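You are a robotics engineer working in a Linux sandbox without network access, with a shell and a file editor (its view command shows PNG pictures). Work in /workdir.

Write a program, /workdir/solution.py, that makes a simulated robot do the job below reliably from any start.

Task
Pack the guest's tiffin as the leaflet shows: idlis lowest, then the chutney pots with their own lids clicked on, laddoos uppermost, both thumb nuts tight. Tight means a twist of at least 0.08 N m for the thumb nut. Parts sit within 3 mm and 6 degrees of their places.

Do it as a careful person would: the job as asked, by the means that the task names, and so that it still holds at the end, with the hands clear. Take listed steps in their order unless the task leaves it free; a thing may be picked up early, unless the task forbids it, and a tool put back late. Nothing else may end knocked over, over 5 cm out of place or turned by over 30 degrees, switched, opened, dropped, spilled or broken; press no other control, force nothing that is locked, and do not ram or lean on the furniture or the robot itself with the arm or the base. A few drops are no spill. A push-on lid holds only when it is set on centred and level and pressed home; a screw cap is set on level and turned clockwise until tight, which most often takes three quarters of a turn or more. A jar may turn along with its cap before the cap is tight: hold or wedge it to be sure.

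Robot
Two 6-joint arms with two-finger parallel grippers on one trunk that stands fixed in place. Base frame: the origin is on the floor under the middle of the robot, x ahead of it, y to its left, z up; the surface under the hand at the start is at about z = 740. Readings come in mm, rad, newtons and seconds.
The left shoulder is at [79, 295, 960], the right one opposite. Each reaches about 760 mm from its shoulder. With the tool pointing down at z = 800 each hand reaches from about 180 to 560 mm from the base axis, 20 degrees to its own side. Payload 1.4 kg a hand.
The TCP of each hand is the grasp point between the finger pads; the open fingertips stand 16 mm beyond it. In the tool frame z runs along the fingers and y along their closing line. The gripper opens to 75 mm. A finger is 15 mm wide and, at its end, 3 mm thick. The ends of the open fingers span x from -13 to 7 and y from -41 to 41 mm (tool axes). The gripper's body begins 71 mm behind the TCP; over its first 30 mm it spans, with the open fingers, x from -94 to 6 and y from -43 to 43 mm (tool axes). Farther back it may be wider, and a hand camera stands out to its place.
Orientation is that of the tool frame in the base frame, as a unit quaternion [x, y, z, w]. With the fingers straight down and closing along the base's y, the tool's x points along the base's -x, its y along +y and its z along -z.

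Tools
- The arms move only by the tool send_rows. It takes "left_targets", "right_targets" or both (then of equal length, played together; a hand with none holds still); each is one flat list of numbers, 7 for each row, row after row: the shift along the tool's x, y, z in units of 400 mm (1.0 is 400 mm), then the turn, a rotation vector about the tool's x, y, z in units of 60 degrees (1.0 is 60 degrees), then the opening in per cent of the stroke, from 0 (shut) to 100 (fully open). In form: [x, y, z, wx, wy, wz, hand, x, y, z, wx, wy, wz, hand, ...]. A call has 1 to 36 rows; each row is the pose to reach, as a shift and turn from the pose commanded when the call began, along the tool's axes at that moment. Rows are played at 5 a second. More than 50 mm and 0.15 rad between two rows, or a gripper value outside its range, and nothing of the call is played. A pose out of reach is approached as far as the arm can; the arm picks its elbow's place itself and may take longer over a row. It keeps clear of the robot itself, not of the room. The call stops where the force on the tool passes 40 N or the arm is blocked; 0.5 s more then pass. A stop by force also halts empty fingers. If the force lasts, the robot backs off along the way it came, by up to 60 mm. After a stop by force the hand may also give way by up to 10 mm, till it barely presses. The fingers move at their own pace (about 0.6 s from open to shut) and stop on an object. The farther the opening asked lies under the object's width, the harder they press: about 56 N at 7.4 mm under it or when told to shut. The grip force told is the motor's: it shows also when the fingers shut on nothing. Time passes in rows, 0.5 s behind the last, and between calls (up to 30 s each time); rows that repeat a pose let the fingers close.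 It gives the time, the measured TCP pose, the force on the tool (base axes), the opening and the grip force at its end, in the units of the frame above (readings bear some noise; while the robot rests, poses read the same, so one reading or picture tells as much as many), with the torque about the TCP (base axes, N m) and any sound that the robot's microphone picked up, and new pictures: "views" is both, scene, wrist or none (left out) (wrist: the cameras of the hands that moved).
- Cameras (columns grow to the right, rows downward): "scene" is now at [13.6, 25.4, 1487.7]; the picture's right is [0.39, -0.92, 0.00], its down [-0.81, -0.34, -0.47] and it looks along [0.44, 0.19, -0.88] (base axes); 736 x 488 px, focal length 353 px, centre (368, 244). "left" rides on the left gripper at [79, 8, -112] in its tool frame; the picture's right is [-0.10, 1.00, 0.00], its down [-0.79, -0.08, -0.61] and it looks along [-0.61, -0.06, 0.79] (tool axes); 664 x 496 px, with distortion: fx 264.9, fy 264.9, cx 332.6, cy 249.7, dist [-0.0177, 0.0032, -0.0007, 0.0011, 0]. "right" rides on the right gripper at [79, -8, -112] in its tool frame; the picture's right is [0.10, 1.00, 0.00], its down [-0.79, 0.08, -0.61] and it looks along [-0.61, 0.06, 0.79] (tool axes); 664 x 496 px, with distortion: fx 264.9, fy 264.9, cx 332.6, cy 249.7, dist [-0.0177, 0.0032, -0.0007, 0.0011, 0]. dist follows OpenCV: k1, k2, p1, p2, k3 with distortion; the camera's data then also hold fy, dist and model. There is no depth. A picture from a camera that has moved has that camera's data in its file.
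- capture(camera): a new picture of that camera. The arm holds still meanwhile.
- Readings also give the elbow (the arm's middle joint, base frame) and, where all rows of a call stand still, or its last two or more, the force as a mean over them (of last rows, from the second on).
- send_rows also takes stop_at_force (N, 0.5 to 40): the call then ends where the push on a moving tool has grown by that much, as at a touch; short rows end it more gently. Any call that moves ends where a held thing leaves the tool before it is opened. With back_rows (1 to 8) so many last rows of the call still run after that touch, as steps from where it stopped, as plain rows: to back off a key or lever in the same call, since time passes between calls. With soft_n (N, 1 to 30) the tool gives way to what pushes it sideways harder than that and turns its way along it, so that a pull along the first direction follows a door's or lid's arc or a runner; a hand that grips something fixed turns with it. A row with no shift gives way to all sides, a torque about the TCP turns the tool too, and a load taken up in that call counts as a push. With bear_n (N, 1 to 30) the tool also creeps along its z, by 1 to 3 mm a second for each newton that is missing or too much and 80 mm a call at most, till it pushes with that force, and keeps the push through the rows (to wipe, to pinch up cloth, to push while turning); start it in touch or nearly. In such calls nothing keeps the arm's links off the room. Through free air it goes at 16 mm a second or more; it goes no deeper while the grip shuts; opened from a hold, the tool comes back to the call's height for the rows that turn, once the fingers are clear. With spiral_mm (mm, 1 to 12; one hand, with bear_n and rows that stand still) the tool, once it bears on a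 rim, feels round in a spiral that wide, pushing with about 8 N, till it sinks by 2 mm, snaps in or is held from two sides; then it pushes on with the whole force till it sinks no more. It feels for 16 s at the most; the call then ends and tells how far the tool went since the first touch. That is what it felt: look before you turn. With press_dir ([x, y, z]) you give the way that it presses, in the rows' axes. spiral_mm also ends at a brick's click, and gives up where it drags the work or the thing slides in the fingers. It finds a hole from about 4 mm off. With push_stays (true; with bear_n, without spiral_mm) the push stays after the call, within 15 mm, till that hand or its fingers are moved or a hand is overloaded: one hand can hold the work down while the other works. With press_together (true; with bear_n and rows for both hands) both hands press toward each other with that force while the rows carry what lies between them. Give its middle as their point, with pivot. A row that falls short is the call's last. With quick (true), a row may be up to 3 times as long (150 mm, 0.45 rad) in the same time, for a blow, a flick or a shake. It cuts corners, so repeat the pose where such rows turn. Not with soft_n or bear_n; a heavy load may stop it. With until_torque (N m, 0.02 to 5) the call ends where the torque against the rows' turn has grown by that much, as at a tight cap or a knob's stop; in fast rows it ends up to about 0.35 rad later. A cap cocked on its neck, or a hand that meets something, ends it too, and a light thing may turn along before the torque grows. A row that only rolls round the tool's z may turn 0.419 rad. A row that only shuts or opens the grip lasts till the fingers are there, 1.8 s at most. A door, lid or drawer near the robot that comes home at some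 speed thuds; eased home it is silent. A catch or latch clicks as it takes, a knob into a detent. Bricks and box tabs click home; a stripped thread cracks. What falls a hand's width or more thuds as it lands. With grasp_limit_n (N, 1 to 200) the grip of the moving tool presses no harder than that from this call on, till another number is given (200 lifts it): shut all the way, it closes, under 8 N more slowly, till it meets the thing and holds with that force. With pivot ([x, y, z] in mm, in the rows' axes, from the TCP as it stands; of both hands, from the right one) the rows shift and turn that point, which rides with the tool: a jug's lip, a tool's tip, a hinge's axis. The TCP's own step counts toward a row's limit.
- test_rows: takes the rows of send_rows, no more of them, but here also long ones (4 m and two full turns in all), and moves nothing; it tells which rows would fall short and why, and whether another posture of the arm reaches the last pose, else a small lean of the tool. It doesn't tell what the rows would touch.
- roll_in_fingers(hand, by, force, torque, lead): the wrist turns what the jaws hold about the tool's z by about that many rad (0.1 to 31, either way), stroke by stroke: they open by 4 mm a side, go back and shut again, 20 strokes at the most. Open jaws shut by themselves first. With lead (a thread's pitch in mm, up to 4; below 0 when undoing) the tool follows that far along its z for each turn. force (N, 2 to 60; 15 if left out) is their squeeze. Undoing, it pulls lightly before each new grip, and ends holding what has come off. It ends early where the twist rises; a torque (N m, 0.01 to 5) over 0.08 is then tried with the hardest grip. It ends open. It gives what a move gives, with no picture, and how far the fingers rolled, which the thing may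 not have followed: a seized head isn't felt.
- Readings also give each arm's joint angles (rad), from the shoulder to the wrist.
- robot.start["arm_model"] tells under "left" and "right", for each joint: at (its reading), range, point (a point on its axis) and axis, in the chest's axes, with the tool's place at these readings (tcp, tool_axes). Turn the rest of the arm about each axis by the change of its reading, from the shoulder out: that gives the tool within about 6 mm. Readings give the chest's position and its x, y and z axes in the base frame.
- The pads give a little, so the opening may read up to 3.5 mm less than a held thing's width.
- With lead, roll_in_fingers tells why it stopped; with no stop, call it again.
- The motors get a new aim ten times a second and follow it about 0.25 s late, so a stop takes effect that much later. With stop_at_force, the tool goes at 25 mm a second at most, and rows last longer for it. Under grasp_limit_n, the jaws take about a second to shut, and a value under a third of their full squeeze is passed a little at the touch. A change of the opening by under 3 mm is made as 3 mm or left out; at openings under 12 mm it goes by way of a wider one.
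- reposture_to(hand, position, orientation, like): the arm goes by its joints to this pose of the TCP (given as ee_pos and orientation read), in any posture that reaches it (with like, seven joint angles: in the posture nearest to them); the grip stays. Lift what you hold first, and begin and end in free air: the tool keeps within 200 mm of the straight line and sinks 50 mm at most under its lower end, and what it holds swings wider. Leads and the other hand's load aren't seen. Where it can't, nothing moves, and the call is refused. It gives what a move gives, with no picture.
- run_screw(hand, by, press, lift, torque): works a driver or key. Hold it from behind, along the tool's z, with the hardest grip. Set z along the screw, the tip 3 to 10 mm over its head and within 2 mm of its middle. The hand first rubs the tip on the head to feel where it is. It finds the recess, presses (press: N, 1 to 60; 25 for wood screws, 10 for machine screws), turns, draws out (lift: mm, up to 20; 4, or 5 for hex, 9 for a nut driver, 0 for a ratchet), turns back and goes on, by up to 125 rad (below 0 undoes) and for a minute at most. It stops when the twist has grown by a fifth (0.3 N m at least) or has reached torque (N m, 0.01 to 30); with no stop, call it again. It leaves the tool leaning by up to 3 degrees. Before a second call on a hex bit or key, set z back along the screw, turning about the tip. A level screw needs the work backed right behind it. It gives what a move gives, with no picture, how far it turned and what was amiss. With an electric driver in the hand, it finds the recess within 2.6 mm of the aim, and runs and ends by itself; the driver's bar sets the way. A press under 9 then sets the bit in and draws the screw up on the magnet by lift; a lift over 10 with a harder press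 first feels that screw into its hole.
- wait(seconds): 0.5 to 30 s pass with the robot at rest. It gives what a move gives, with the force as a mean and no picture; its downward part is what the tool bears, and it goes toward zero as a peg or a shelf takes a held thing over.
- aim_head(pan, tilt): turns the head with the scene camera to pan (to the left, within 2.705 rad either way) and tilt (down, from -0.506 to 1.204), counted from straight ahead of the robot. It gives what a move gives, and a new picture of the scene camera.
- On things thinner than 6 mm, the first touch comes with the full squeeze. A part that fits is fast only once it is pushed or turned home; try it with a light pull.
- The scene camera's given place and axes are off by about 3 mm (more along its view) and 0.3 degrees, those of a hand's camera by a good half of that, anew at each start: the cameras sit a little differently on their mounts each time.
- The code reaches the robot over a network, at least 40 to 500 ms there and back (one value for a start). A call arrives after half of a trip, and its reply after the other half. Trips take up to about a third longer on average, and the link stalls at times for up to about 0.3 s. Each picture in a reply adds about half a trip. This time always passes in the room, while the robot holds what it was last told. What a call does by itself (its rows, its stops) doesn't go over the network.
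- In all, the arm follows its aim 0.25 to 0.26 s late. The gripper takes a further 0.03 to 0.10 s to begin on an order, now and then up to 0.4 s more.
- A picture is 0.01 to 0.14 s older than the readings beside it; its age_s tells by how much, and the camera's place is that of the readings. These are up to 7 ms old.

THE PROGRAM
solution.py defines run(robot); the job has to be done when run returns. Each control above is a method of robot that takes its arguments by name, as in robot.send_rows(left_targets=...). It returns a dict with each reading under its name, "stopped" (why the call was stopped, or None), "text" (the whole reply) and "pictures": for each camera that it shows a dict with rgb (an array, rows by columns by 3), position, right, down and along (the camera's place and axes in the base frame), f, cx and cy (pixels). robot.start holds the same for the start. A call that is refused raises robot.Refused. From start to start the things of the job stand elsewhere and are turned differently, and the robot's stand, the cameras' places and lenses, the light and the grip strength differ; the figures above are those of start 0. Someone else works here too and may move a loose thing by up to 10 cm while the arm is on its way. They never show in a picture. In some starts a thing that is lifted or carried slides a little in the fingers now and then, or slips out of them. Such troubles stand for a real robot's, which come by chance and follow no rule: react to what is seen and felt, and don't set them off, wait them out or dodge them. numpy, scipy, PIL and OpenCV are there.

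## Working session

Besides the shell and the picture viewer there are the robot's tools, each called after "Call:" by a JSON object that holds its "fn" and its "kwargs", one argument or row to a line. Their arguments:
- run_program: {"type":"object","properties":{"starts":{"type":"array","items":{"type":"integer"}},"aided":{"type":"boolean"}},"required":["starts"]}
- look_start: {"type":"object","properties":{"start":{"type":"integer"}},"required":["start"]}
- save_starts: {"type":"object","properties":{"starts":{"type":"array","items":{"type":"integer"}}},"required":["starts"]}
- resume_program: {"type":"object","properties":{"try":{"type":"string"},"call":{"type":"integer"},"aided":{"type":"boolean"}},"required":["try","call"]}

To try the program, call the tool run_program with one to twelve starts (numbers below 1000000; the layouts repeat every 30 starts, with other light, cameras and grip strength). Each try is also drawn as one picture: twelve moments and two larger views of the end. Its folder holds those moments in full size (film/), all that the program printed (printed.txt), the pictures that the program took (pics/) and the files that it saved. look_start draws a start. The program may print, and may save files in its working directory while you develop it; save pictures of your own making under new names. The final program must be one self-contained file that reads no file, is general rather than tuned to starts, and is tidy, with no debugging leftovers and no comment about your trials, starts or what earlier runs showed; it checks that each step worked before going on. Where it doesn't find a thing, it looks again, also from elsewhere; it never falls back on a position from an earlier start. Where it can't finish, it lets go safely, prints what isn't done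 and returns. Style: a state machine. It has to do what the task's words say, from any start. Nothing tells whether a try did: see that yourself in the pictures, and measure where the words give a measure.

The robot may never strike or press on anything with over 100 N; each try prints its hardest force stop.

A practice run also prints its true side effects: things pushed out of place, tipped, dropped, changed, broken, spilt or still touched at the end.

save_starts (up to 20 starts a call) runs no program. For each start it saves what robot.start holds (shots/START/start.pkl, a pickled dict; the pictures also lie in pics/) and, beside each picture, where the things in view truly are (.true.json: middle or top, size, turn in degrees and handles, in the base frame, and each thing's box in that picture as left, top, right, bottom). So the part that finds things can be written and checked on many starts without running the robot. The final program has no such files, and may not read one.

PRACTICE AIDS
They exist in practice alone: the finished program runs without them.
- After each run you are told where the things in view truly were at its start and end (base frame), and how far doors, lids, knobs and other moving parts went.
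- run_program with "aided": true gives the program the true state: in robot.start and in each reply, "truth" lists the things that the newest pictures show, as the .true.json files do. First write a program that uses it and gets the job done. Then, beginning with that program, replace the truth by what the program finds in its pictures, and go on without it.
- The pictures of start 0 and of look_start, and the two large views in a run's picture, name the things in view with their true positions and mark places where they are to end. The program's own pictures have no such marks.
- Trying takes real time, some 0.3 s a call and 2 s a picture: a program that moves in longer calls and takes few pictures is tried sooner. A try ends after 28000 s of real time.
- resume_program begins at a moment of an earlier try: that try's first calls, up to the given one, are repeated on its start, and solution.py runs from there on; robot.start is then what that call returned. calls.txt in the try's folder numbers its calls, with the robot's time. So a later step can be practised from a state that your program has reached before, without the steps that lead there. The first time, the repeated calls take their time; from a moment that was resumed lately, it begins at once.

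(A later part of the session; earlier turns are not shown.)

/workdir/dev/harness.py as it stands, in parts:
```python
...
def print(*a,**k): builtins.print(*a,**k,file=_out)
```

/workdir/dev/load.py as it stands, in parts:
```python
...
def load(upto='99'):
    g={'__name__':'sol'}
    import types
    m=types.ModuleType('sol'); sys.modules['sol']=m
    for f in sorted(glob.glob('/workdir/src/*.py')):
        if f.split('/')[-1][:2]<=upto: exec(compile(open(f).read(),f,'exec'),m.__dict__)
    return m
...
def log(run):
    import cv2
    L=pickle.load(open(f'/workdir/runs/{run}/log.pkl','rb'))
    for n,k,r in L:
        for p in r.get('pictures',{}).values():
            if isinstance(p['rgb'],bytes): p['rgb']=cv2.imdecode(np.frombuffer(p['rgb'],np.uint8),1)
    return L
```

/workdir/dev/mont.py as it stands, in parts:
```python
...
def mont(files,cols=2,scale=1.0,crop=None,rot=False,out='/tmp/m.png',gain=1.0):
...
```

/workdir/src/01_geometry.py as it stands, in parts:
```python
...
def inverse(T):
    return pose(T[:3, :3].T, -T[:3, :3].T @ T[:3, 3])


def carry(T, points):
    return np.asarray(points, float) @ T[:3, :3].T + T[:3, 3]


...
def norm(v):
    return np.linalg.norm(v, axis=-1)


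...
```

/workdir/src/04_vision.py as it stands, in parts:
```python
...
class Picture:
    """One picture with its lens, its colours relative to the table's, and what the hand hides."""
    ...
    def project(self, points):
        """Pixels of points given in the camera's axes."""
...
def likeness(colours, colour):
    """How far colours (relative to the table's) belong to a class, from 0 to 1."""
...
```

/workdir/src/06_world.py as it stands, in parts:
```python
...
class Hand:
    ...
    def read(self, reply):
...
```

```bash
cd /workdir && cat dev/harness.py dev/x1.py dev/load.py dev/replay.py dev/mk.sh dev/mo.py dev/mont.py
```

```text
# ---- dev harness: logging, overlays, saved states
import pickle, copyreg, glob, os, time, traceback
np.set_printoptions(precision=2, suppress=True, linewidth=170)
NAMES={'tiffin frame':FRAME,'tiffin tin':TIN,'tiffin lid':LID,'tiffin handle':HANDLE,'small idli':IDLI,'laddoo':LADDOO,'thumb nut':NUT,'green chutney pot':POTS[0],'red chutney pot':POTS[1],'green pot lid':CAPS[0],'red pot lid':CAPS[1]}
class Logged:
    def __init__(self, robot):
        self._r=robot; self.start=robot.start; self.Refused=robot.Refused; self.log=[('start',{},robot.start)]; self.n=0; self.truth=robot.start.get('truth',[])
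    def __getattr__(self, name):
        f=getattr(self._r,name)
        def call(**kw):
            self.n+=1
            r=f(**kw); self.log.append((name,kw,r))
            if r.get('pictures') and 'truth' in r: self.truth=r['truth']
            if r.get('stopped'): print('   #%d STOP'%self.n,r['stopped'])
            for line in r['text'].split('\n'):
                if 'sound' in line or 'heard' in line or 'out of reach' in line: print('   #%d'%self.n,line)
            return r
        return call
    def save(self):
        for n,k,r in self.log:
            for p in r.get('pictures',{}).values():
                if isinstance(p['rgb'],np.ndarray): p['rgb']=cv2.imencode('.png',p['rgb'])[1].tobytes()
        pickle.dump(self.log,open('log.pkl','wb'))
def overlay(p,cam,things,name,found={},scale=2):
    im=cv2.resize(np.clip(p.rgb*130/np.percentile(p.rgb,70),0,255).astype(np.uint8),None,fx=scale,fy=scale,interpolation=cv2.INTER_CUBIC)
    for t in things:
        Z=t.seen_from(cam)[0]
        if Z[2,3]<40: continue
        P,uv,n=contour(p,t.kind,Z); uv=uv[p.shows(uv)]
        if t.kind is FRAME: uv=np.vstack([uv,p.project(carry(Z,both_ends(arc(ROD_X,ROD_TOP,2.2,spacing=1.5))[:,:3]))])
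        for a in uv: cv2.circle(im,tuple(((a+.5)*scale*16).astype(int)-8),10,(255,255,0) if t in found else (255,0,0),-1,cv2.LINE_AA,4)
    cv2.imwrite(name,im[:,:,::-1],[cv2.IMWRITE_JPEG_QUALITY,90])
def show(T):
    return '%s yaw %.1f tilt %.1f'%(np.round(T[:3,3],1),yaw_of(T)/DEG,tilt_of(T)/DEG)
class _P(pickle.Pickler):
    def persistent_id(self,o):
        if isinstance(o,Kind): return ('kind',o.name)
        if isinstance(o,Logged): return ('robot',)
        if isinstance(o,type) and globals().get(o.__name__) is o and o.__module__==World.__module__: return ('class',o.__name__)
def save_state(robot,state,tag):
    with open('state_%04d_%s.pkl'%(robot.n,tag),'wb') as f: _P(f).dump(state)
def load_state(robot,path):
    class U(pickle.Unpickler):
        def persistent_load(self,k):
            return robot if k[0]=='robot' else globals()[k[1]] if k[0]=='class' else {q.name:q for q in KINDS}[k[1]]
    robot.n=int(os.path.basename(path).split('_')[1])
    return U(open(path,'rb')).load()

import builtins
_out=open('out.txt','w',buffering=1)
def print(*a,**k): builtins.print(*a,**k,file=_out)
class X:
    def __init__(s, robot):
        s.robot=robot; s.w=World(); s.arms={k:Arm(robot,s.w,k) for k in SIDES}; s.head=Head(s.w)
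    def add_truth(s):
        for t in s.robot.truth:
            k=NAMES.get(t['name'])
            if k and not any(norm(o.pose()[:2,3]-t['centre'][:2])<25 for o in s.w.of_kind(k)):
                if len(s.w.of_kind(k))<k.count:
                    th=Thing(s.w.belief,k,pose(rot_z(t['yaw']*DEG),[*t['centre'][:2],k.floor])); th.reset(None,th.local,spread(.1,2,2,.2)); s.w.things.append(th)
    def look(s,a,tag='',add=False):
        p=a.look()
        if add: s.add_truth()
        if a.camera.doubt()[:3].max()>0.5*DEG:
            for th in sorted(s.w.things,key=lambda t:-t.kind.radius):
                Z,J=th.seen_from(a.camera); f=fit(p,th.kind,Z,J@s.w.belief.P@J.T+np.diag(spread(.3,.3,1,1)**2),44)
                if f and f.support>0.7 and f.seen>0.6 and s.w.belief.surprises([s.w.measure(a.camera,th,f)])[0]<25:
                    s.w.take_in(a.camera,[(th,f)]); break
        f=s.w.follow(p,a.camera); overlay(p,a.camera,s.w.things,'o_%04d_%s.jpg'%(s.robot.n,tag),f)
        print('#%d look %s'%(s.robot.n,tag),len(f),'local',np.r_[rotvec(a.tool.local[:3,:3])/DEG,a.tool.local[:3,3]], 'load: '+(('%.2f/%.2f'%(f[a.load].support,f[a.load].seen) if a.load in f else 'unseen') if a.load else '-'))
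        return f
    def survey(s):
        s.add_truth()
        for k,a in s.arms.items():
            a.find_fingers(Picture(s.robot.start['pictures'][k])); a.park()
        for pan,tilt in ((0.55,0.95),(-0.15,1.0)):
            p=s.head.picture(s.robot.aim_head(pan=pan,tilt=tilt)); s.add_truth(); f=s.w.follow(p,s.head.camera); overlay(p,s.head.camera,s.w.things,'o_%04d_head.jpg'%s.robot.n,f)
        for k in ('right','left'):
            a=s.arms[k]
            S=[(400,330,0,12),(380,440,25,16),(330,300,75,8),(330,250,-80,8),(400,60,-35,24)] if k=='left' else [(400,-200,10,12),(340,-260,-70,8),(330,-200,95,8),(400,-20,35,24),(300,-80,20,0)]
            for x,y,yaw,pitch in S:
                a.go(pose(tool_axes(yaw*DEG,pitch*DEG),[x,y,960])); s.look(a,'survey',True)
            a.park()
    def use(s,k):
        for o,a in s.arms.items():
            if o!=k: a.park()
        return s.arms[k]
    def cmp(s,th):
        c=carry(th.pose(),[0,0,th.kind.height/2])
        T=[t for t in s.robot.truth if NAMES.get(t['name']) is th.kind]
        if T:
            t=min(T,key=lambda t:norm(c-t['centre'])); print('      truth',t['name'],t['centre'],t['yaw'],t['tilt'],t['foot_top_z'],' est',c,show(th.pose()))
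    def pick(s,a,th,g):
        grip=GRIPS[th.kind]; marks=np.array([[0,20,10],[0,-20,10.]])
        a.set_fingers(grip.width+grip.gap,rows=1)
        a.go(shifted(backed_off(th.pose()@g,HOVER),10*UP)); f=s.look(a,'hover'); s.cmp(th)
        if th not in f: print('   not seen')
        a.slide(backed_off(th.pose()@g,18+grip.depth),10); s.look(a,'near')
        print('   settle',a.settle(backed_off(th.pose()@g,18+grip.depth),marks,1.0))
        a.slide(th.pose()@g); print('   miss',a.miss(th.pose()@g,marks),a.settle(th.pose()@g,marks,0.7))
        r=a.set_fingers(0,grip.force,3); print('   grip',a.width,r[a.side+'_grip_force'],'miss',a.miss(th.pose()@g,marks))
        th.pass_to(a.tool,spread(1.5,1.5,0.8,0.6)); a.load=th; before=th.local
        pinch=carry(inverse(g),(th.kind is TIN or th.kind is FRAME)*g[:3,3]*[1,1,0]+grip.height*UP)
        th.reset(a.tool,shifted(th.local,[0,-carry(th.local,carry(g,pinch))[1],0]),spread(2,2,1.2,1.2))
        a.slide(shifted(a.pose(),12*UP)); a.slide(shifted(backed_off(th.pose()@inverse(th.local),HOVER-12),0*UP),12)
        s.look(a,'lifted'); t=twist_between(before,th.local); print('   in hand change',t[:3]/DEG,t[3:],'width',a.width); s.cmp(th)
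    def put(s,a,th,target,parent=None):
        """target(): world pose"""
        cl=Clutter(s.w); cost,P=plan_place(a,cl,th.kind,target(),th.local); rel=inverse(target())@P; rise=rise_over(cl,target())
        goal=lambda h: shifted(target()@rel@inverse(th.local),h*UP)
        marks=carry(th.local,[[th.kind.radius*.85,0,th.kind.face],[-th.kind.radius*.85,0,th.kind.face]])
        print('   place cost',cost,'rise',rise)
        a.go(goal(rise)); s.look(a,'above'); s.cmp(th)
        return goal,marks
    def release(s,a,th,parent,extra=10):
        a.set_fingers(GRIPS[th.kind].width+extra,rows=2); th.pass_to(parent,spread(1.5,1.5,1.5,2)); a.load=None
    def move_frame(s,spot):
        fr=s.w.of_kind(FRAME)[0]
        plans={k:plan_transfer(a,s.w,fr,spot) for k,a in s.arms.items()}; k=min(plans,key=lambda k:plans[k][0]); print('frame plans',{k:v[0] for k,v in plans.items()})
        a=s.use(k); s.pick(a,fr,plans[k][1]); goal,marks=s.put(a,fr,lambda:spot)
        a.slide(goal(6),10); a.settle(goal(6),marks,1.5); a.slide(goal(0)); s.release(a,fr,None,20)
        T=fr.pose(); fr.reset(None,pose(rot_z(yaw_of(T)),[*T[:2,3],TABLE_Z]),spread(.1,3,3,.2))
        a.slide(backed_off(a.pose(),50),12); s.look(a,'frame'); s.cmp(fr)
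    def thread(s,th,z,hole_z):
        fr=s.w.of_kind(FRAME)[0]; target=lambda: fr.pose()@pose(np.eye(3),[0,0,z])
        t0=time.time(); plans={k:plan_transfer(a,s.w,th,target()) for k,a in s.arms.items()}; k=min(plans,key=lambda k:plans[k][0]); print(th.kind.name,'plans',{k:v[0] for k,v in plans.items()},'%.1fs'%(time.time()-t0),'pitch',pitch_of(plans[k][1])/DEG)
        a=s.use(k); s.pick(a,th,plans[k][1]); goal,marks=s.put(a,th,target); entry=ROD_TOP-z-hole_z
        a.slide(goal(entry+7),10); s.look(a,'entry'); print('   settle',a.settle(goal(entry+5),marks,0.6)); s.look(a,'entry2'); s.cmp(th); s.cmp(fr)
        print('   settle',a.settle(goal(entry+3),marks,0.5))
        for h in (entry-3,entry-12):
            r=a.slide(goal(h),3); print('   down',twist_between(goal(h),a.pose())[3:],r[a.side+'_ft_force']); b=th.local; s.look(a,'in'); t=twist_between(b,th.local); print('   in hand change',t[:3]/DEG,t[3:]); s.cmp(th)
        for h in (4,0,-3):
            if h>entry-12: continue
            r=a.slide(goal(h),10 if h>0 else 3); print('   down',h,twist_between(goal(h),a.pose())[3:],r[a.side+'_ft_force'])
        s.look(a,'down'); s.cmp(th)
        s.release(a,th,fr); a.slide(shifted(a.pose(),40*UP),10); s.look(a,'released'); s.cmp(th); s.cmp(fr); print('   on frame',show(th.local))
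        a.slide(shifted(a.pose(),(935-a.pose()[2,3])*UP),15); s.look(a,'top'); print('   on frame',show(th.local))
        th.packed=True
def free_spot(w):
    fr=w.of_kind(FRAME)[0]; cl=Clutter(w,without=[fr]); best=None
    food=np.array([t.pose()[:2,3] for t in w.things if t.kind in (IDLI,LADDOO)])
    for x in range(290,460,10):
        for y in range(-80,200,10):
            if norm(food-[x,y]).min()<125: continue
            for yaw in (90,60,120):
                T=pose(rot_z(yaw*DEG),[x,y,TABLE_Z]); c=max(np.hypot(x-60,abs(y)+300),430)
                if best and c>=best[0]: continue
                if cl.gap(carry(T,FRAME.bulk),0)>15: best=(c,T)
    return best[1]
def run(robot):
    robot=Logged(robot)
    try:
        s=X(robot); s.survey(); save_state(robot,s,'surveyed')
        T=free_spot(s.w); print('spot',show(T)); s.move_frame(T); save_state(robot,s,'frame')
        for th,z in zip(s.w.of_kind(TIN),(5,49,93)):
            s.thread(th,z,EAR_TOP-3); save_state(robot,s,'tin')
    except Exception:
        open('error.txt','w').write(traceback.format_exc())
    finally:
        robot.save()
import glob,pickle,sys
import numpy as np
np.set_printoptions(precision=2,suppress=True,linewidth=170)
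def load(upto='99'):
    g={'__name__':'sol'}
    import types
    m=types.ModuleType('sol'); sys.modules['sol']=m
    for f in sorted(glob.glob('/workdir/src/*.py')):
        if f.split('/')[-1][:2]<=upto: exec(compile(open(f).read(),f,'exec'),m.__dict__)
    return m
def readT(r,s):
    from scipy.spatial.transform import Rotation
    T=np.eye(4); T[:3,:3]=Rotation.from_quat(r[s+'_orientation']).as_matrix(); T[:3,3]=r[s+'_ee_pos']; return T
def log(run):
    import cv2
    L=pickle.load(open(f'/workdir/runs/{run}/log.pkl','rb'))
    for n,k,r in L:
        for p in r.get('pictures',{}).values():
            if isinstance(p['rgb'],bytes): p['rgb']=cv2.imdecode(np.frombuffer(p['rgb'],np.uint8),1)
    return L
import sys,time; sys.path.insert(0,'/workdir/dev')
from load import *; import load as LD; sol=LD.load('06'); from sol import *
NAMES={'tiffin frame':FRAME,'tiffin tin':TIN,'tiffin lid':LID,'tiffin handle':HANDLE,'small idli':IDLI,'laddoo':LADDOO,'thumb nut':NUT,'green chutney pot':POTS[0],'red chutney pot':POTS[1],'green pot lid':CAPS[0],'red pot lid':CAPS[1]}
def truths(L):
    seen={}
    for n,k,r in L:
        for t in r.get('truth',[]):
            if t['name'] in NAMES: seen[(t['name'],tuple(t['centre']))]=t
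    return list(seen.values())
def tpose(t): return pose(rot_z(t['yaw']*DEG),[*t['centre'][:2],NAMES[t['name']].floor])
def overlay(p,cam,things,scale=2,found={}):
    im=cv2.resize(np.clip(p.rgb*130/np.percentile(p.rgb,70),0,255).astype(np.uint8),None,fx=scale,fy=scale,interpolation=cv2.INTER_CUBIC)
    for t in things:
        Z=t.seen_from(cam)[0]
        if Z[2,3]<40: continue
        P,uv,n=contour(p,t.kind,Z)
        for a in uv[p.shows(uv)]: cv2.circle(im,tuple(((a+.5)*scale*16).astype(int)-8),12,(255,255,0) if t in found else (255,0,0),-1,cv2.LINE_AA,4)
    return im
def replay(run,sig=0.3,verbose=False,keep=None):
    L=log(run); w=World(); hands={s:Hand(w,L[0][2],s) for s in SIDES}; head=Head(w)
    for t in truths(L):
        th=Thing(w.belief,NAMES[t['name']],tpose(t)); th.reset(None,th.local,spread(0.1,sig,sig,0.2)); th.truth=t; w.things.append(th)
    for s in SIDES: hands[s].find_fingers(Picture(L[0][2]['pictures'][s]))
    out=[]
    for i,(n,k,r) in enumerate(L):
        if 'left_ee_pos' in r:
            for h in hands.values(): h.read(r)
        for c in r.get('pictures',{}) if i else []:
            e=head if c=='scene' else hands[c]; p=e.picture(r)
            if c!='scene' and e.camera.doubt()[0]>0.4*DEG:
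                for th in sorted(w.things,key=lambda t:-t.kind.radius):
                    Z,J=th.seen_from(e.camera); s=fit(p,th.kind,Z,J@w.belief.P@J.T+np.diag(spread(.3,.3,1,1)**2),44) if Z[2,3]>40 else None
                    if s and s.support>0.7 and s.seen>0.6 and w.belief.surprises([w.measure(e.camera,th,s)])[0]<25:
                        w.take_in(e.camera,[(th,s)]); break
            pre={th:w.track(p,e.camera,th) for th in w.things} if verbose else {}
            sur={th:w.belief.surprises([w.measure(e.camera,th,s)])[0] for th,s in pre.items() if s}
            f=w.follow(p,e.camera)
            if verbose: print(i,c,' '.join(f"{th.kind.name[:3]}{'+' if th in f else '-'}{s.support:.2f}/{s.seen:.1f}/{sur[th]:.0f}" for th,s in pre.items() if s))
            out.append((i,c,p,e.camera.pose(),f,overlay(p,e.camera,w.things,found=f) if keep and i in keep else None))
    return w,hands,out
if __name__=='__main__':
    from mont import mont
    t=time.time(); w,hands,out=replay(sys.argv[1],verbose=True,keep=[int(a) for a in sys.argv[2:]]); print(time.time()-t)
    for h in hands.values(): print(h.linkage.errors/DEG)
    ims=[o[5][:660] for o in out if o[5] is not None]
    if ims: mont(ims,cols=1)
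#!/bin/bash
# mk.sh extra...: solution.py = src modules 01..08 + harness + extra
cd /workdir; cat src/0[1-8]*.py dev/harness.py "$@" > solution.py; python3 -m py_compile solution.py
import sys,glob; sys.path.insert(0,'/workdir/dev')
from mont import mont
run=sys.argv[1]; fs=[glob.glob(f'/workdir/runs/{run}/o_{int(n):04d}*.jpg')[0] for n in sys.argv[2:] if n.isdigit()]
kw=dict(cols=2,scale=0.65,crop=(0,0,1328,720))
for a in sys.argv[2:]:
    if '=' in a: k,v=a.split('='); kw[k]=eval(v)
mont(fs,**kw)
import sys
from PIL import Image
def mont(files,cols=2,scale=1.0,crop=None,rot=False,out='/tmp/m.png',gain=1.0):
    ims=[Image.open(f).convert('RGB') if isinstance(f,str) else Image.fromarray(f) for f in files]
    if crop: ims=[im.crop(crop) for im in ims]
    if rot: ims=[im.rotate(180) for im in ims]
    if gain!=1: ims=[im.point(lambda v:min(255,int(v*gain))) for im in ims]
    ims=[im.resize((int(im.width*scale),int(im.height*scale)),Image.LANCZOS) for im in ims]
    w=max(i.width for i in ims);h=max(i.height for i in ims)
    W=Image.new('RGB',(w*cols,h*((len(ims)+cols-1)//cols)))
    for i,im in enumerate(ims): W.paste(im,((i%cols)*w,(i//cols)*h))
    W.save(out)
```

View /workdir/start0/pics/000_scene.png

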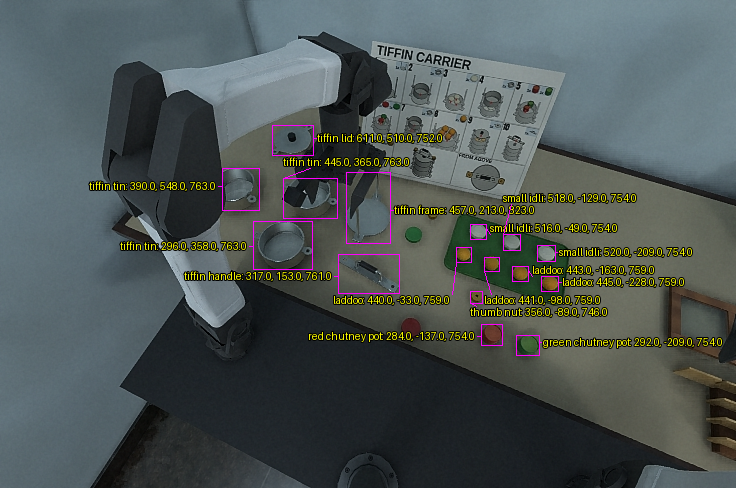

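```bash
cd /workdir && cat > dev/lp.py <<'EOF'
import sys; sys.path.insert(0,'/workdir/dev')
from load import *; from mont import mont
# lp.py RUN:idx[:cam] ... [k=v]
kw=dict(cols=2); ims=[]; logs={}
for a in sys.argv[1:]:
    if '=' in a: k,v=a.split('='); kw[k]=eval(v); continue
    run,i,*c=a.split(':'); L=logs.setdefault(run,None) or log(run); logs[run]=L
    for n,p in L[int(i)][2]['pictures'].items():
        if not c or c[0]==n: ims.append(np.clip(p['rgb']*(130/np.percentile(p['rgb'],70)),0,255).astype(np.uint8))
mont(ims,**kw)
EOF
python3 - <<'EOF'
import sys; sys.path.insert(0,'/workdir/dev')
from load import *
for run in ('013_start28','009_start2'):
    L=log(run); print(run,[(i,list(r['pictures'])) for i,(n,k,r) in enumerate(L) if r.get('pictures')])
print(L[0][2]['truth'][0])
EOF
python3 dev/lp.py 009_start2:3 009_start2:4 009_start14:3 009_start14:4 009_start21:3 009_start21:4
```

```text
013_start28 [(0, ['scene', 'right', 'left']), (3, ['scene']), (4, ['scene']), (6, ['right']), (8, ['right']), (10, ['right']), (12, ['right']), (14, ['right']), (17, ['left']), (19, ['left']), (21, ['left']), (23, ['left']), (25, ['left']), (29, ['left']), (31, ['left']), (39, ['left']), (41, ['left']), (51, ['left']), (55, ['left']), (57, ['left']), (64, ['left']), (67, ['left']), (69, ['left']), (75, ['left']), (82, ['left']), (84, ['left']), (88, ['left']), (91, ['left']), (93, ['left']), (96, ['left']), (98, ['left']), (109, ['left']), (111, ['left']), (113, ['left']), (119, ['left']), (126, ['left']), (128, ['left']), (132, ['left']), (135, ['left']), (137, ['left']), (140, ['left']), (142, ['left']), (150, ['left']), (153, ['left']), (155, ['left']), (161, ['left']), (166, ['left']), (168, ['left']), (172, ['left']), (175, ['left']), (177, ['left'])]
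009_start2 [(0, ['scene', 'right', 'left']), (3, ['scene']), (4, ['scene']), (5, ['left']), (6, ['left']), (7, ['left']), (8, ['left']), (9, ['left']), (10, ['left']), (11, ['left']), (13, ['left']), (16, ['left']), (19, ['left']), (22, ['left']), (25, ['right']), (26, ['right']), (27, ['right']), (28, ['right']), (29, ['right']), (30, ['right']), (32, ['right'])]
{'name': 'tiffin frame', 'centre': [467.0, 232.0, 823.0], 'size': [150.0, 110.0, 166.0], 'yaw': 118.0, 'tilt': 0, 'foot_top_z': [740.0, 905.0]}
```

View /tmp/m.png

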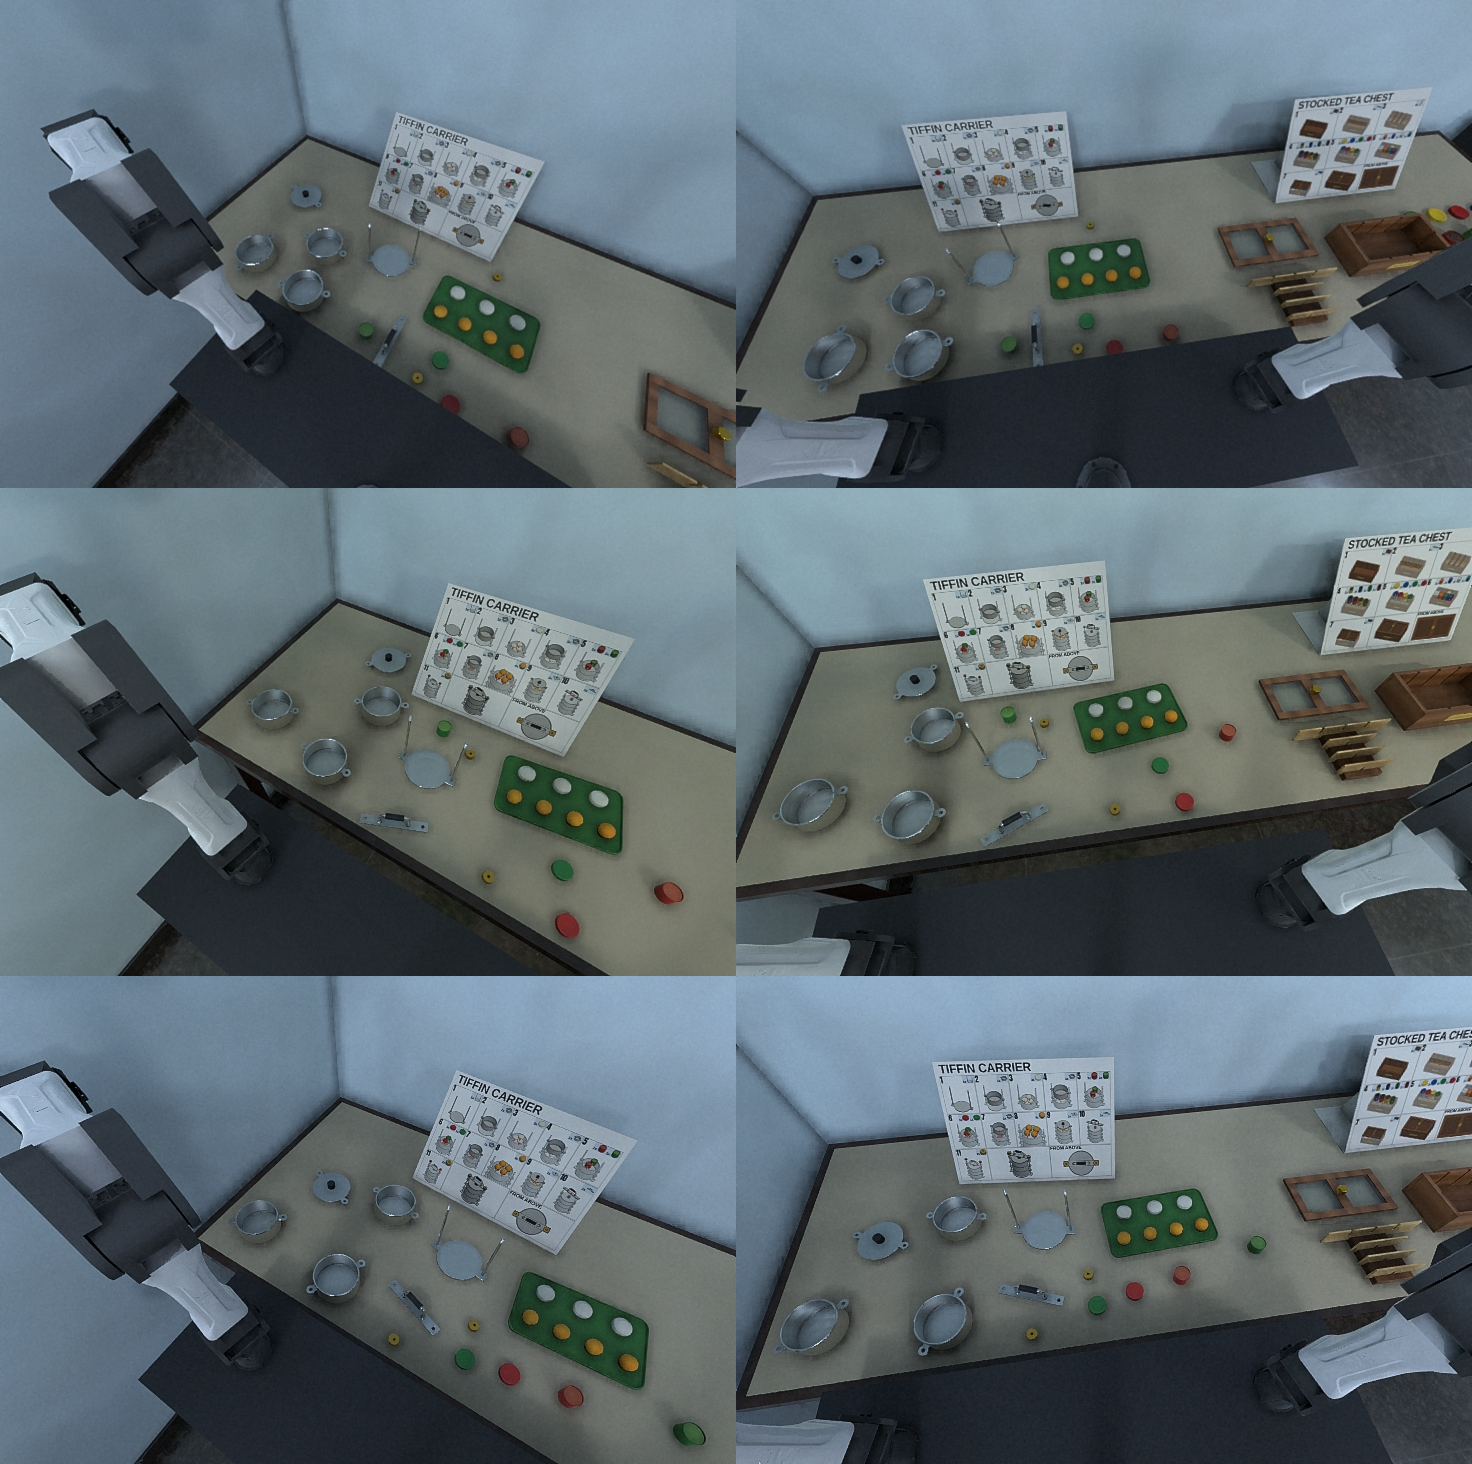

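```bash
cd /workdir && python3 dev/lp.py 013_start28:6 013_start28:10 013_start28:17 009_start2:25 009_start2:27 009_start2:29
```

```text
(no output)
```

View /tmp/m.png

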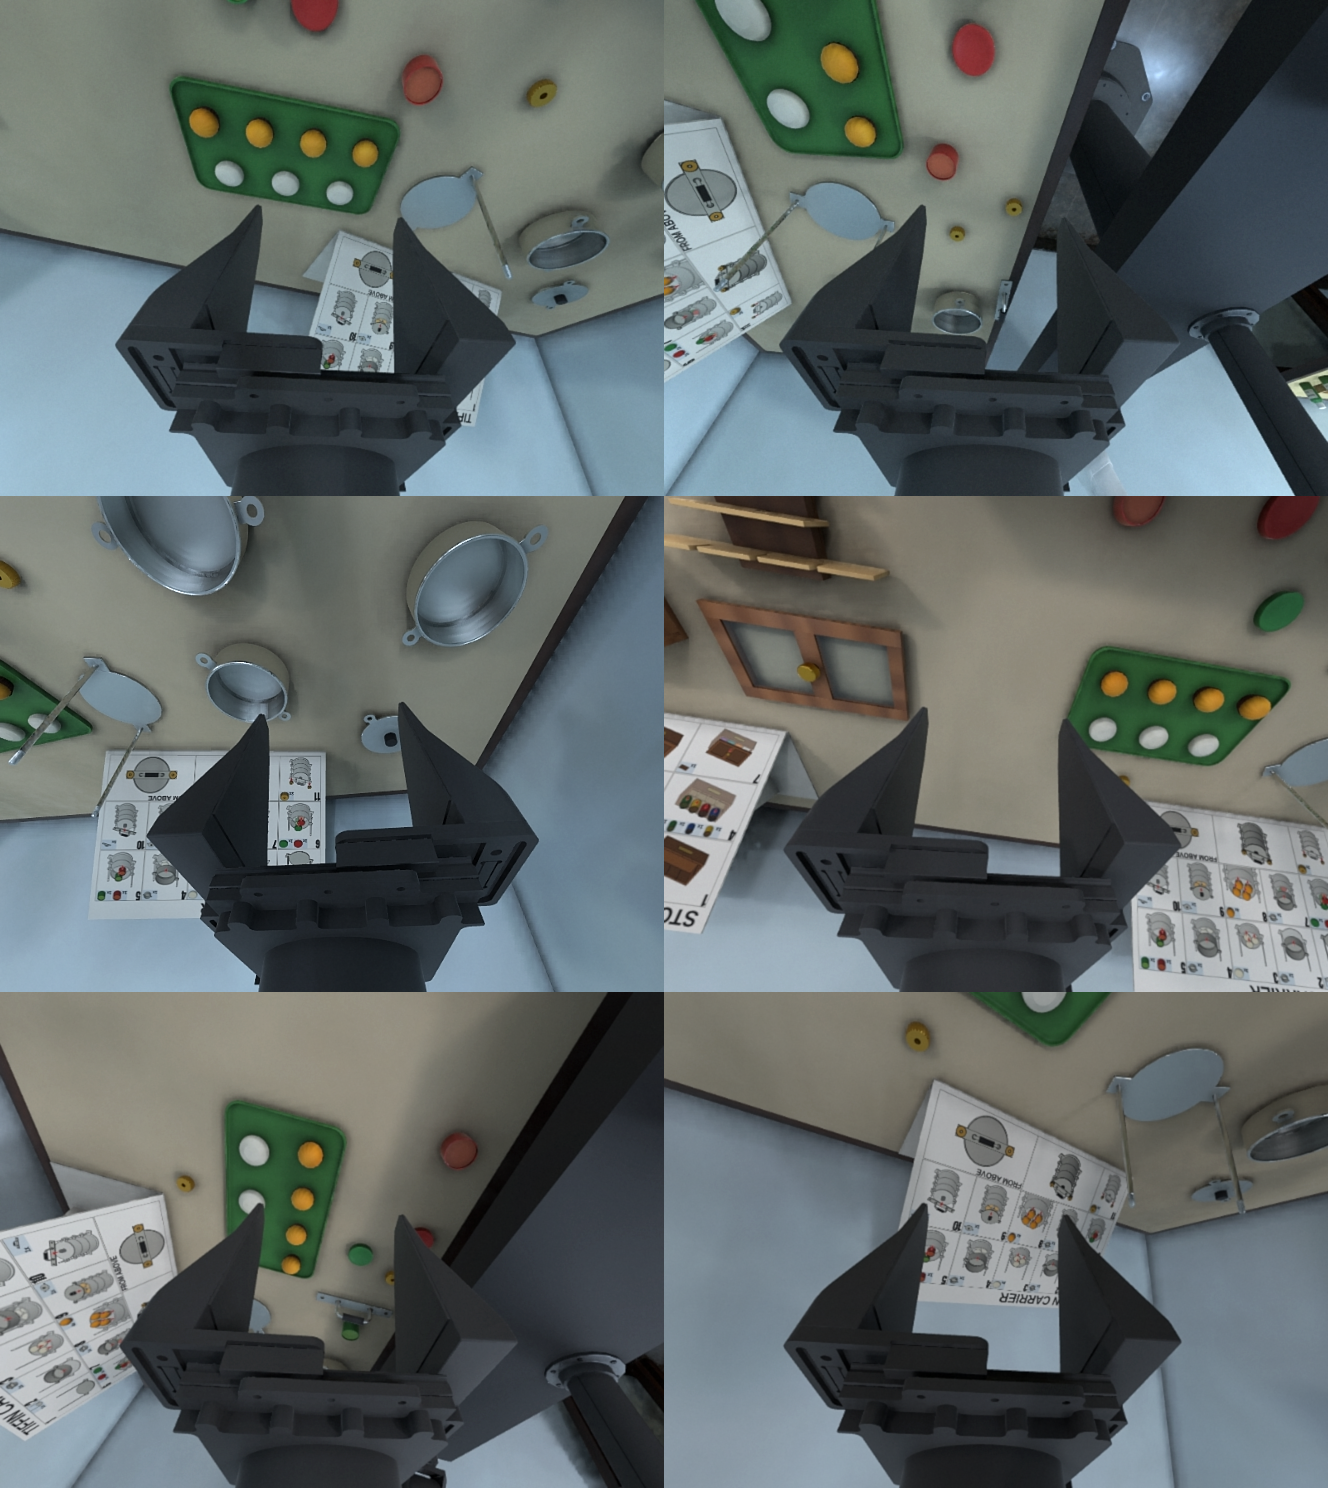

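```bash
cd /workdir && cat > dev/colours.py <<'EOF'
import sys,json; sys.path.insert(0,'/workdir/dev')
from load import *; import load as LD; sol=LD.load('06'); from sol import *
from plot import scatter
import collections
D=collections.defaultdict(list)
pts=[]
for s in range(30):
    st=pickle.load(open(f'shots/{s}/start.pkl','rb')); p=Picture(st['pictures']['scene'])
    T=json.load(open(glob.glob(f'shots/{s}/pics/*scene*.true.json')[0]))
    T=T['things'] if isinstance(T,dict) else T
    for t in T:
        c=np.array(t['centre'],float); uv=p.project(carry(inverse(p.given),[c]))[0]
        u,v=np.round(uv).astype(int)
        if not(5<u<730 and 5<v<480): continue
        patch=p.colours[v-3:v+4,u-3:u+4].reshape(-1,3); m=np.median(patch,axis=0); l=m.mean()+3
        D[t['name']].append([(m[2]-m[0])/l,(m[1]-(m[0]+m[2])/2)/l,l])
    # all saturated blobs
    r,g,b=np.moveaxis(p.colours,-1,0); l=p.light+3; blue=(b-r)/l; green=(g-(r+b)/2)/l
    for col in ('red','green'):
        m=(likeness(p.colours,col)>0.5).astype(np.uint8); m=cv2.erode(m,np.ones((3,3)))
        n,lab,stt,cen=cv2.connectedComponentsWithStats(m)
        for i in range(1,n):
            if 60<stt[i,4]<450 and max(stt[i,2:4])<28:
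                ispot=any('pot' in t['name'] and 'lid' not in t['name'] and norm(p.project(carry(inverse(p.given),[t['centre']]))[0]-cen[i])<6 for t in T)
                D[col+('P' if ispot else 'L')].append([np.median(blue[lab==i]),np.median(green[lab==i]),np.median(l[lab==i])])
for k,v in D.items():
    v=np.array(v); print('%-22s'%k,len(v),*(np.percentile(v[:,j],[0,10,50,90,100]) for j in range(3)))
EOF
python3 dev/colours.py; cat dev/plot.py | head -20
```

```text
tiffin frame           30 [0.03 0.07 0.2  0.29 0.32] [-0.07 -0.04 -0.02  0.    0.01] [ 34.41  48.91  94.17 111.36 121.97]
tiffin tin             89 [0.22 0.24 0.28 0.31 0.33] [-0.07 -0.05 -0.03 -0.02 -0.02] [ 27.94  38.42  96.37 115.23 141.94]
tiffin lid             30 [0.2  0.22 0.33 0.4  0.43] [-0.06 -0.06 -0.04 -0.01  0.  ] [ 25.46  27.83  49.36 169.86 211.89]
tiffin handle          30 [0.24 0.27 0.31 0.38 0.4 ] [-0.08 -0.06 -0.04 -0.02  0.  ] [17.95 31.06 42.75 75.9  94.7 ]
small idli             90 [0.11 0.13 0.14 0.17 0.37] [-0.05 -0.02 -0.02 -0.01 -0.  ] [ 25.88 103.47 127.71 163.07 180.78]
laddoo                 119 [-1.2  -1.1  -1.02 -0.92  0.31] [-0.06  0.08  0.13  0.15  0.17] [ 32.17  69.59  85.24 102.51 118.71]
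green chutney pot      30 [-0.06 -0.05 -0.03  0.01  0.15] [0.36 0.4  0.43 0.45 0.68] [40.32 58.16 69.48 85.14 97.47]
red chutney pot        30 [-1.12 -0.73 -0.69 -0.57 -0.55] [-0.52 -0.27 -0.26 -0.24 -0.21] [ 48.04  50.02  70.53  86.17 106.65]
thumb nut              32 [-0.68 -0.65 -0.59 -0.49 -0.42] [0.09 0.14 0.17 0.19 0.2 ] [55.02 62.26 70.64 89.19 95.5 ]
redL                   30 [-1.   -0.97 -0.93 -0.71 -0.63] [-0.58 -0.56 -0.55 -0.46 -0.18] [11.05 44.2  56.42 72.54 86.9 ]
redP                   30 [-0.73 -0.72 -0.71 -0.58 -0.54] [-0.28 -0.27 -0.26 -0.24 -0.23] [ 46.28  50.9   68.35  83.95 106.47]
greenL                 30 [0.28 0.29 0.3  0.33 0.33] [0.52 0.56 0.62 0.63 0.64] [41.47 46.64 58.11 71.52 86.43]
greenP                 30 [-0.05 -0.04 -0.02 -0.    0.05] [0.37 0.41 0.43 0.45 0.46] [39.52 60.12 67.84 82.61 97.88]
import numpy as np, cv2
def scatter(panels, cols=3, size=330, out='/tmp/p.png'):
    """panels: list of (title, [(x,y,colour,line?)...])"""
    rows=(len(panels)+cols-1)//cols
    W=np.full((rows*size,cols*size*4//3,3),255,np.uint8); w=size*4//3
    C=[(200,0,0),(0,0,220),(0,150,0),(0,140,220),(160,0,160),(0,0,0)]
    for i,(t,series) in enumerate(panels):
        X=np.concatenate([np.ravel(s[0]) for s in series]);Y=np.concatenate([np.ravel(s[1]) for s in series])
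        x0,x1,y0,y1=X.min(),X.max()+1e-9,Y.min(),Y.max()+1e-9
        ox,oy=(i%cols)*w,(i//cols)*size
        f=lambda x,y:(int(ox+15+(x-x0)/(x1-x0)*(w-30)),int(oy+size-15-(y-y0)/(y1-y0)*(size-50)))
        cv2.rectangle(W,(ox,oy),(ox+w-1,oy+size-1),(0,0,0))
        if x0<0<x1: cv2.line(W,f(0,y0),f(0,y1),(190,190,190))
        if y0<0<y1: cv2.line(W,f(x0,0),f(x1,0),(190,190,190))
        for k,s in enumerate(series):
            P=[f(x,y) for x,y in zip(np.ravel(s[0]),np.ravel(s[1]))]
            for p in P: cv2.circle(W,p,2,C[k%6],-1)
            if len(s)>2: 
                for a,b in zip(P[:-1],P[1:]): cv2.line(W,a,b,C[k%6])
        cv2.putText(W,t,(ox+5,oy+13),0,.45,(0,0,0)); cv2.putText(W,f'x {x0:.3g}..{x1:.3g}  y {y0:.3g}..{y1:.3g}',(ox+5,oy+28),0,.45,(0,0,0))
```

```bash
cd /workdir && python3 - <<'EOF'
import sys,json; sys.path.insert(0,'/workdir/dev')
from load import *; import load as LD; sol=LD.load('06'); from sol import *
for run,i,cam,pts in (('009_start21',4,'scene',dict(tray=(420,245),leaf=(300,140),wall=(30,200),wall2=(450,100),wood=(580,203),glass=(630,207),floor=(500,400),plat=(400,440),border=(60,255),table=(150,215),shadow=(120,385),tinwall=(200,372),div=(620,262),divd=(640,300))),
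   ('009_start2',4,'scene',dict(tray=(360,268),leaf=(300,190),wall=(30,200),wood=(510,228),glass=(555,243),plat=(400,440)))):
    L=log(run); p=Picture(L[i][2]['pictures'][cam])
    for k,(u,v) in pts.items():
        m=np.median(p.colours[v-1:v+2,u-1:u+2].reshape(-1,3),axis=0); l=m.mean()+3; print(run,k,np.array([(m[2]-m[0])/l,(m[1]-(m[0]+m[2])/2)/l,l]))
EOF
python3 -c "
import json,glob
print(open(glob.glob('/workdir/shots/0/pics/*scene*.true.json')[0]).read()[:700])"; cat runs/013_start28/out.txt | sed -n 1,200p | cut -c1-170 | tail -60
```

```text
009_start21 tray [ 0.2   0.55 56.45]
009_start21 leaf [  0.22  -0.03 155.94]
009_start21 wall [  0.32  -0.03 132.82]
009_start21 wall2 [  0.28  -0.03 167.77]
009_start21 wood [-0.36 -0.09 70.34]
009_start21 glass [ 0.16 -0.01 79.65]
009_start21 floor [ 0.35 -0.07 39.05]
009_start21 plat [ 0.36 -0.06 42.97]
009_start21 border [ 0.31 -0.06 40.66]
009_start21 table [  0.01   0.   116.42]
009_start21 shadow [ -0.    -0.01 112.04]
009_start21 tinwall [ 0.02  0.02 47.95]
009_start21 div [-0.47 -0.07 32.93]
009_start21 divd [-0.56 -0.06 67.13]
009_start2 tray [ 0.2   0.55 52.08]
009_start2 leaf [  0.15  -0.04 133.66]
009_start2 wall [  0.33  -0.03 117.9 ]
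009_start2 wood [-0.31 -0.09 64.22]
009_start2 glass [  0.1    0.02 101.53]
009_start2 plat [ 0.32 -0.06 41.19]
{"time_s": 0.0, "things": [{"name": "tiffin frame", "centre": [457.0, 213.0, 823.0], "size": [150.0, 110.0, 166.0], "yaw": -178.0, "tilt": 0, "foot_top_z": [740.0, 905.0], "box": [346, 172, 390, 243]}, {"name": "tiffin tin", "centre": [296.0, 358.0, 763.0], "size": [147.0, 105.0, 46.0], "yaw": -86.0, "tilt": 0, "foot_top_z": [740.0, 786.0], "box": [253, 221, 312, 269]}, {"name": "tiffin tin", "centre": [390.0, 548.0, 763.0], "size": [147.0, 105.0, 46.0], "yaw": 75.0, "tilt": 0, "foot_top_z": [740.0, 786.0], "box": [222, 168, 259, 210]}, {"name": "tiffin tin", "centre": [445.0, 365.0, 763.0], "size": [147.0, 105.0, 46.0], "yaw": -90.0, "tilt": 0, "foot_top_z": [740.0, 786.0], "box": [283, 178
      truth tiffin tin [284.0, -56.0, 894.0] 93.0 2 [869.0, 920.0]  est [284.24 -53.7  897.2 ] [284.2 -53.5 874.3] yaw 89.7 tilt 0.4
      truth tiffin frame [298.0, -47.0, 833.0] 99.0 9 [737.0, 929.0]  est [284.84 -54.7  822.75] [284.8 -54.7 740. ] yaw 89.7 tilt 0.0
   settle 0.6030948302996761
   down [-0.27  0.58  1.45] [1.7, -0.4, -0.2]
#126 look in 8 local [-0.06  0.06 -0.06  0.24  0.03  0.14] load: unseen
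   in hand change [-0.  0.  0.] [ 0.  0. -0.]
      truth tiffin tin [284.0, -56.0, 889.0] 93.0 2 [864.0, 915.0]  est [284.55 -53.9  892.19] [284.7 -53.9 869.2] yaw 89.7 tilt 0.3
   down [-0.17  0.81  1.92] [0.0, 0.9, -0.5]
#128 look in 9 local [-0.04 -0.01 -0.02  0.17 -0.17  0.05] load: 0.59/0.72
   in hand change [-0.22 -0.36 -0.21] [-0.35  0.32 -0.01]
      truth tiffin tin [284.0, -56.0, 881.0] 93.0 2 [855.0, 907.0]  est [284.81 -54.01 883.97] [284.9 -54.  861. ] yaw 90.0 tilt 0.3
   down 4 [ 2.99 -6.65 11.98] [0.5, 1.0, 4.1]
   down 0 [ 3.4  -7.25 14.77] [-0.9, 1.3, 8.5]
   down -3 [ 3.8  -7.33 17.06] [-0.8, 0.3, 12.5]
#132 look down 8 local [ 0.02 -0.24  0.01 -0.44 -0.83 -0.51] load: unseen
      truth tiffin tin [287.0, -64.0, 826.0] 93.0 5 [796.0, 856.0]  est [288.23 -63.24 826.89] [288.6 -64.2 804. ] yaw 89.7 tilt 2.6
#135 look released 7 local [ 0.03  0.09 -0.09  0.34 -0.25  0.08] load: -
      truth tiffin tin [285.0, -58.0, 826.0] 94.0 8 [791.0, 861.0]  est [285.5  -58.24 810.47] [285.3 -58.4 787.5] yaw 89.8 tilt 0.7
      truth tiffin frame [294.0, -45.0, 833.0] 97.0 8 [738.0, 927.0]  est [284.84 -54.7  822.75] [284.8 -54.7 740. ] yaw 89.7 tilt 0.0
   on frame [-3.7 -0.5 47.5] yaw 0.1 tilt 0.7
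#137 look top 8 local [-0.02 -0.02 -0.01 -0.54  0.1   0.13] load: -
   on frame [-3.7 -0.5 47.4] yaw 0.1 tilt 0.7
tin plans {'left': np.float64(1.5203620740916008), 'right': inf} 0.5s pitch 15.999999999999993
#140 look hover 2 local [ 0.1   0.02  0.11  0.16 -0.65  0.03] load: -
      truth tiffin tin [519.0, 210.0, 763.0] 34.0 0 [740.0, 786.0]  est [523.23 209.72 762.56] [523.3 209.7 739.6] yaw 33.5 tilt 0.1
#142 look near 2 local [ 0.06 -0.03  0.06 -0.   -0.31  0.29] load: -
   settle 0.7162466983760898
   miss 1.446050616226175 0.33801612459359004
   grip 4.0 53.4 miss 0.21286588841289084
#150 look lifted 2 local [-0.02 -0.02 -0.04  0.02  0.1  -0.  ] load: 0.58/0.81
   in hand change [-0.16  0.97 -0.48] [-1.39  2.07 -2.04] width 3.9
      truth tiffin tin [512.0, 212.0, 796.0] 31.0 3 [770.0, 823.0]  est [514.09 210.95 798.24] [513.4 210.8 775.3] yaw 34.1 tilt 1.8
   place cost 0.002538840610819876 rise 86.5
#153 look above 4 local [ 0.05  0.02 -0.01 -0.05 -0.16  0.07] load: 0.56/0.78
      truth tiffin tin [284.0, -62.0, 943.0] -93.0 4 [915.0, 971.0]  est [288.69 -59.63 946.17] [288.9 -60.1 923.2] yaw -90.1 tilt 1.3
#155 look entry 5 local [ 0.11  0.01  0.09 -0.33 -0.52  0.22] load: 0.57/0.78
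   settle 0.40151150538331937
#161 look entry2 5 local [ 0.09  0.06  0.01 -0.08 -0.45  0.19] load: 0.56/0.78
      truth tiffin tin [279.0, -56.0, 895.0] -93.0 3 [868.0, 922.0]  est [284.52 -54.49 898.1 ] [284.5 -54.5 875.1] yaw -90.2 tilt 0.2
      truth tiffin frame [299.0, -46.0, 833.0] 96.0 9 [737.0, 928.0]  est [284.84 -54.7  822.75] [284.8 -54.7 740. ] yaw 89.7 tilt 0.0
   settle 0.4828340059449328
   down [ 0.11 -0.25  1.98] [0.0, -1.0, -0.1]
#166 look in 4 local [ 0.12  0.09 -0.01 -0.07 -0.54  0.37] load: unseen
   in hand change [ 0.  0. -0.] [-0.   -0.01  0.  ]
      truth tiffin tin [279.0, -57.0, 889.0] -93.0 3 [862.0, 916.0]  est [284.69 -55.06 892.53] [284.6 -55.1 869.6] yaw -90.3 tilt 0.2
   down [-0.77  0.65 -0.06] [-0.9, 2.3, 1.5]
#168 look in 5 local [ 0.07  0.15 -0.   -0.05 -0.43  0.34] load: unseen
   in hand change [-0.  0.  0.] [-0. -0. -0.]
      truth tiffin tin [279.0, -55.0, 879.0] -93.0 3 [852.0, 906.0]  est [284.23 -53.91 882.09] [284.2 -53.9 859.1] yaw -90.2 tilt 0.0
   down 4 [ 0.3  -4.36  9.29] [-0.3, -1.4, 2.8]
   down 0 [ 1.19 -5.94 12.15] [-1.3, 0.9, 6.5]
   down -3 [ 0.61 -6.46 14.08] [-0.9, -0.2, 10.4]
#172 look down 4 local [ 0.15 -0.08  0.27 -0.93 -1.14  0.43] load: unseen
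      truth tiffin tin [278.0, -64.0, 866.0] -93.0 5 [836.0, 897.0]  est [284.62 -63.21 867.82] [284.9 -64.  844.9] yaw -90.8 tilt 2.1
#175 look released 8 local [ 0.19  0.06  0.02 -0.5  -1.02  0.66] load: -
      truth tiffin tin [273.0, -40.0, 863.0] -85.0 17 [817.0, 908.0]  est [282.27 -53.4  847.29] [281.9 -53.  824.3] yaw -90.4 tilt 1.3
      truth tiffin frame [298.0, -45.0, 833.0] 96.0 8 [737.0, 928.0]  est [284.84 -54.7  822.75] [284.8 -54.7 740. ] yaw 89.7 tilt 0.0
   on frame [ 1.7  2.9 84.3] yaw 179.9 tilt 1.3
#177 look top 10 local [ 0.11 -0.01  0.   -0.82 -0.84  0.52] load: -
   on frame [ 1.6  2.9 84.3] yaw 179.9 tilt 1.3
```

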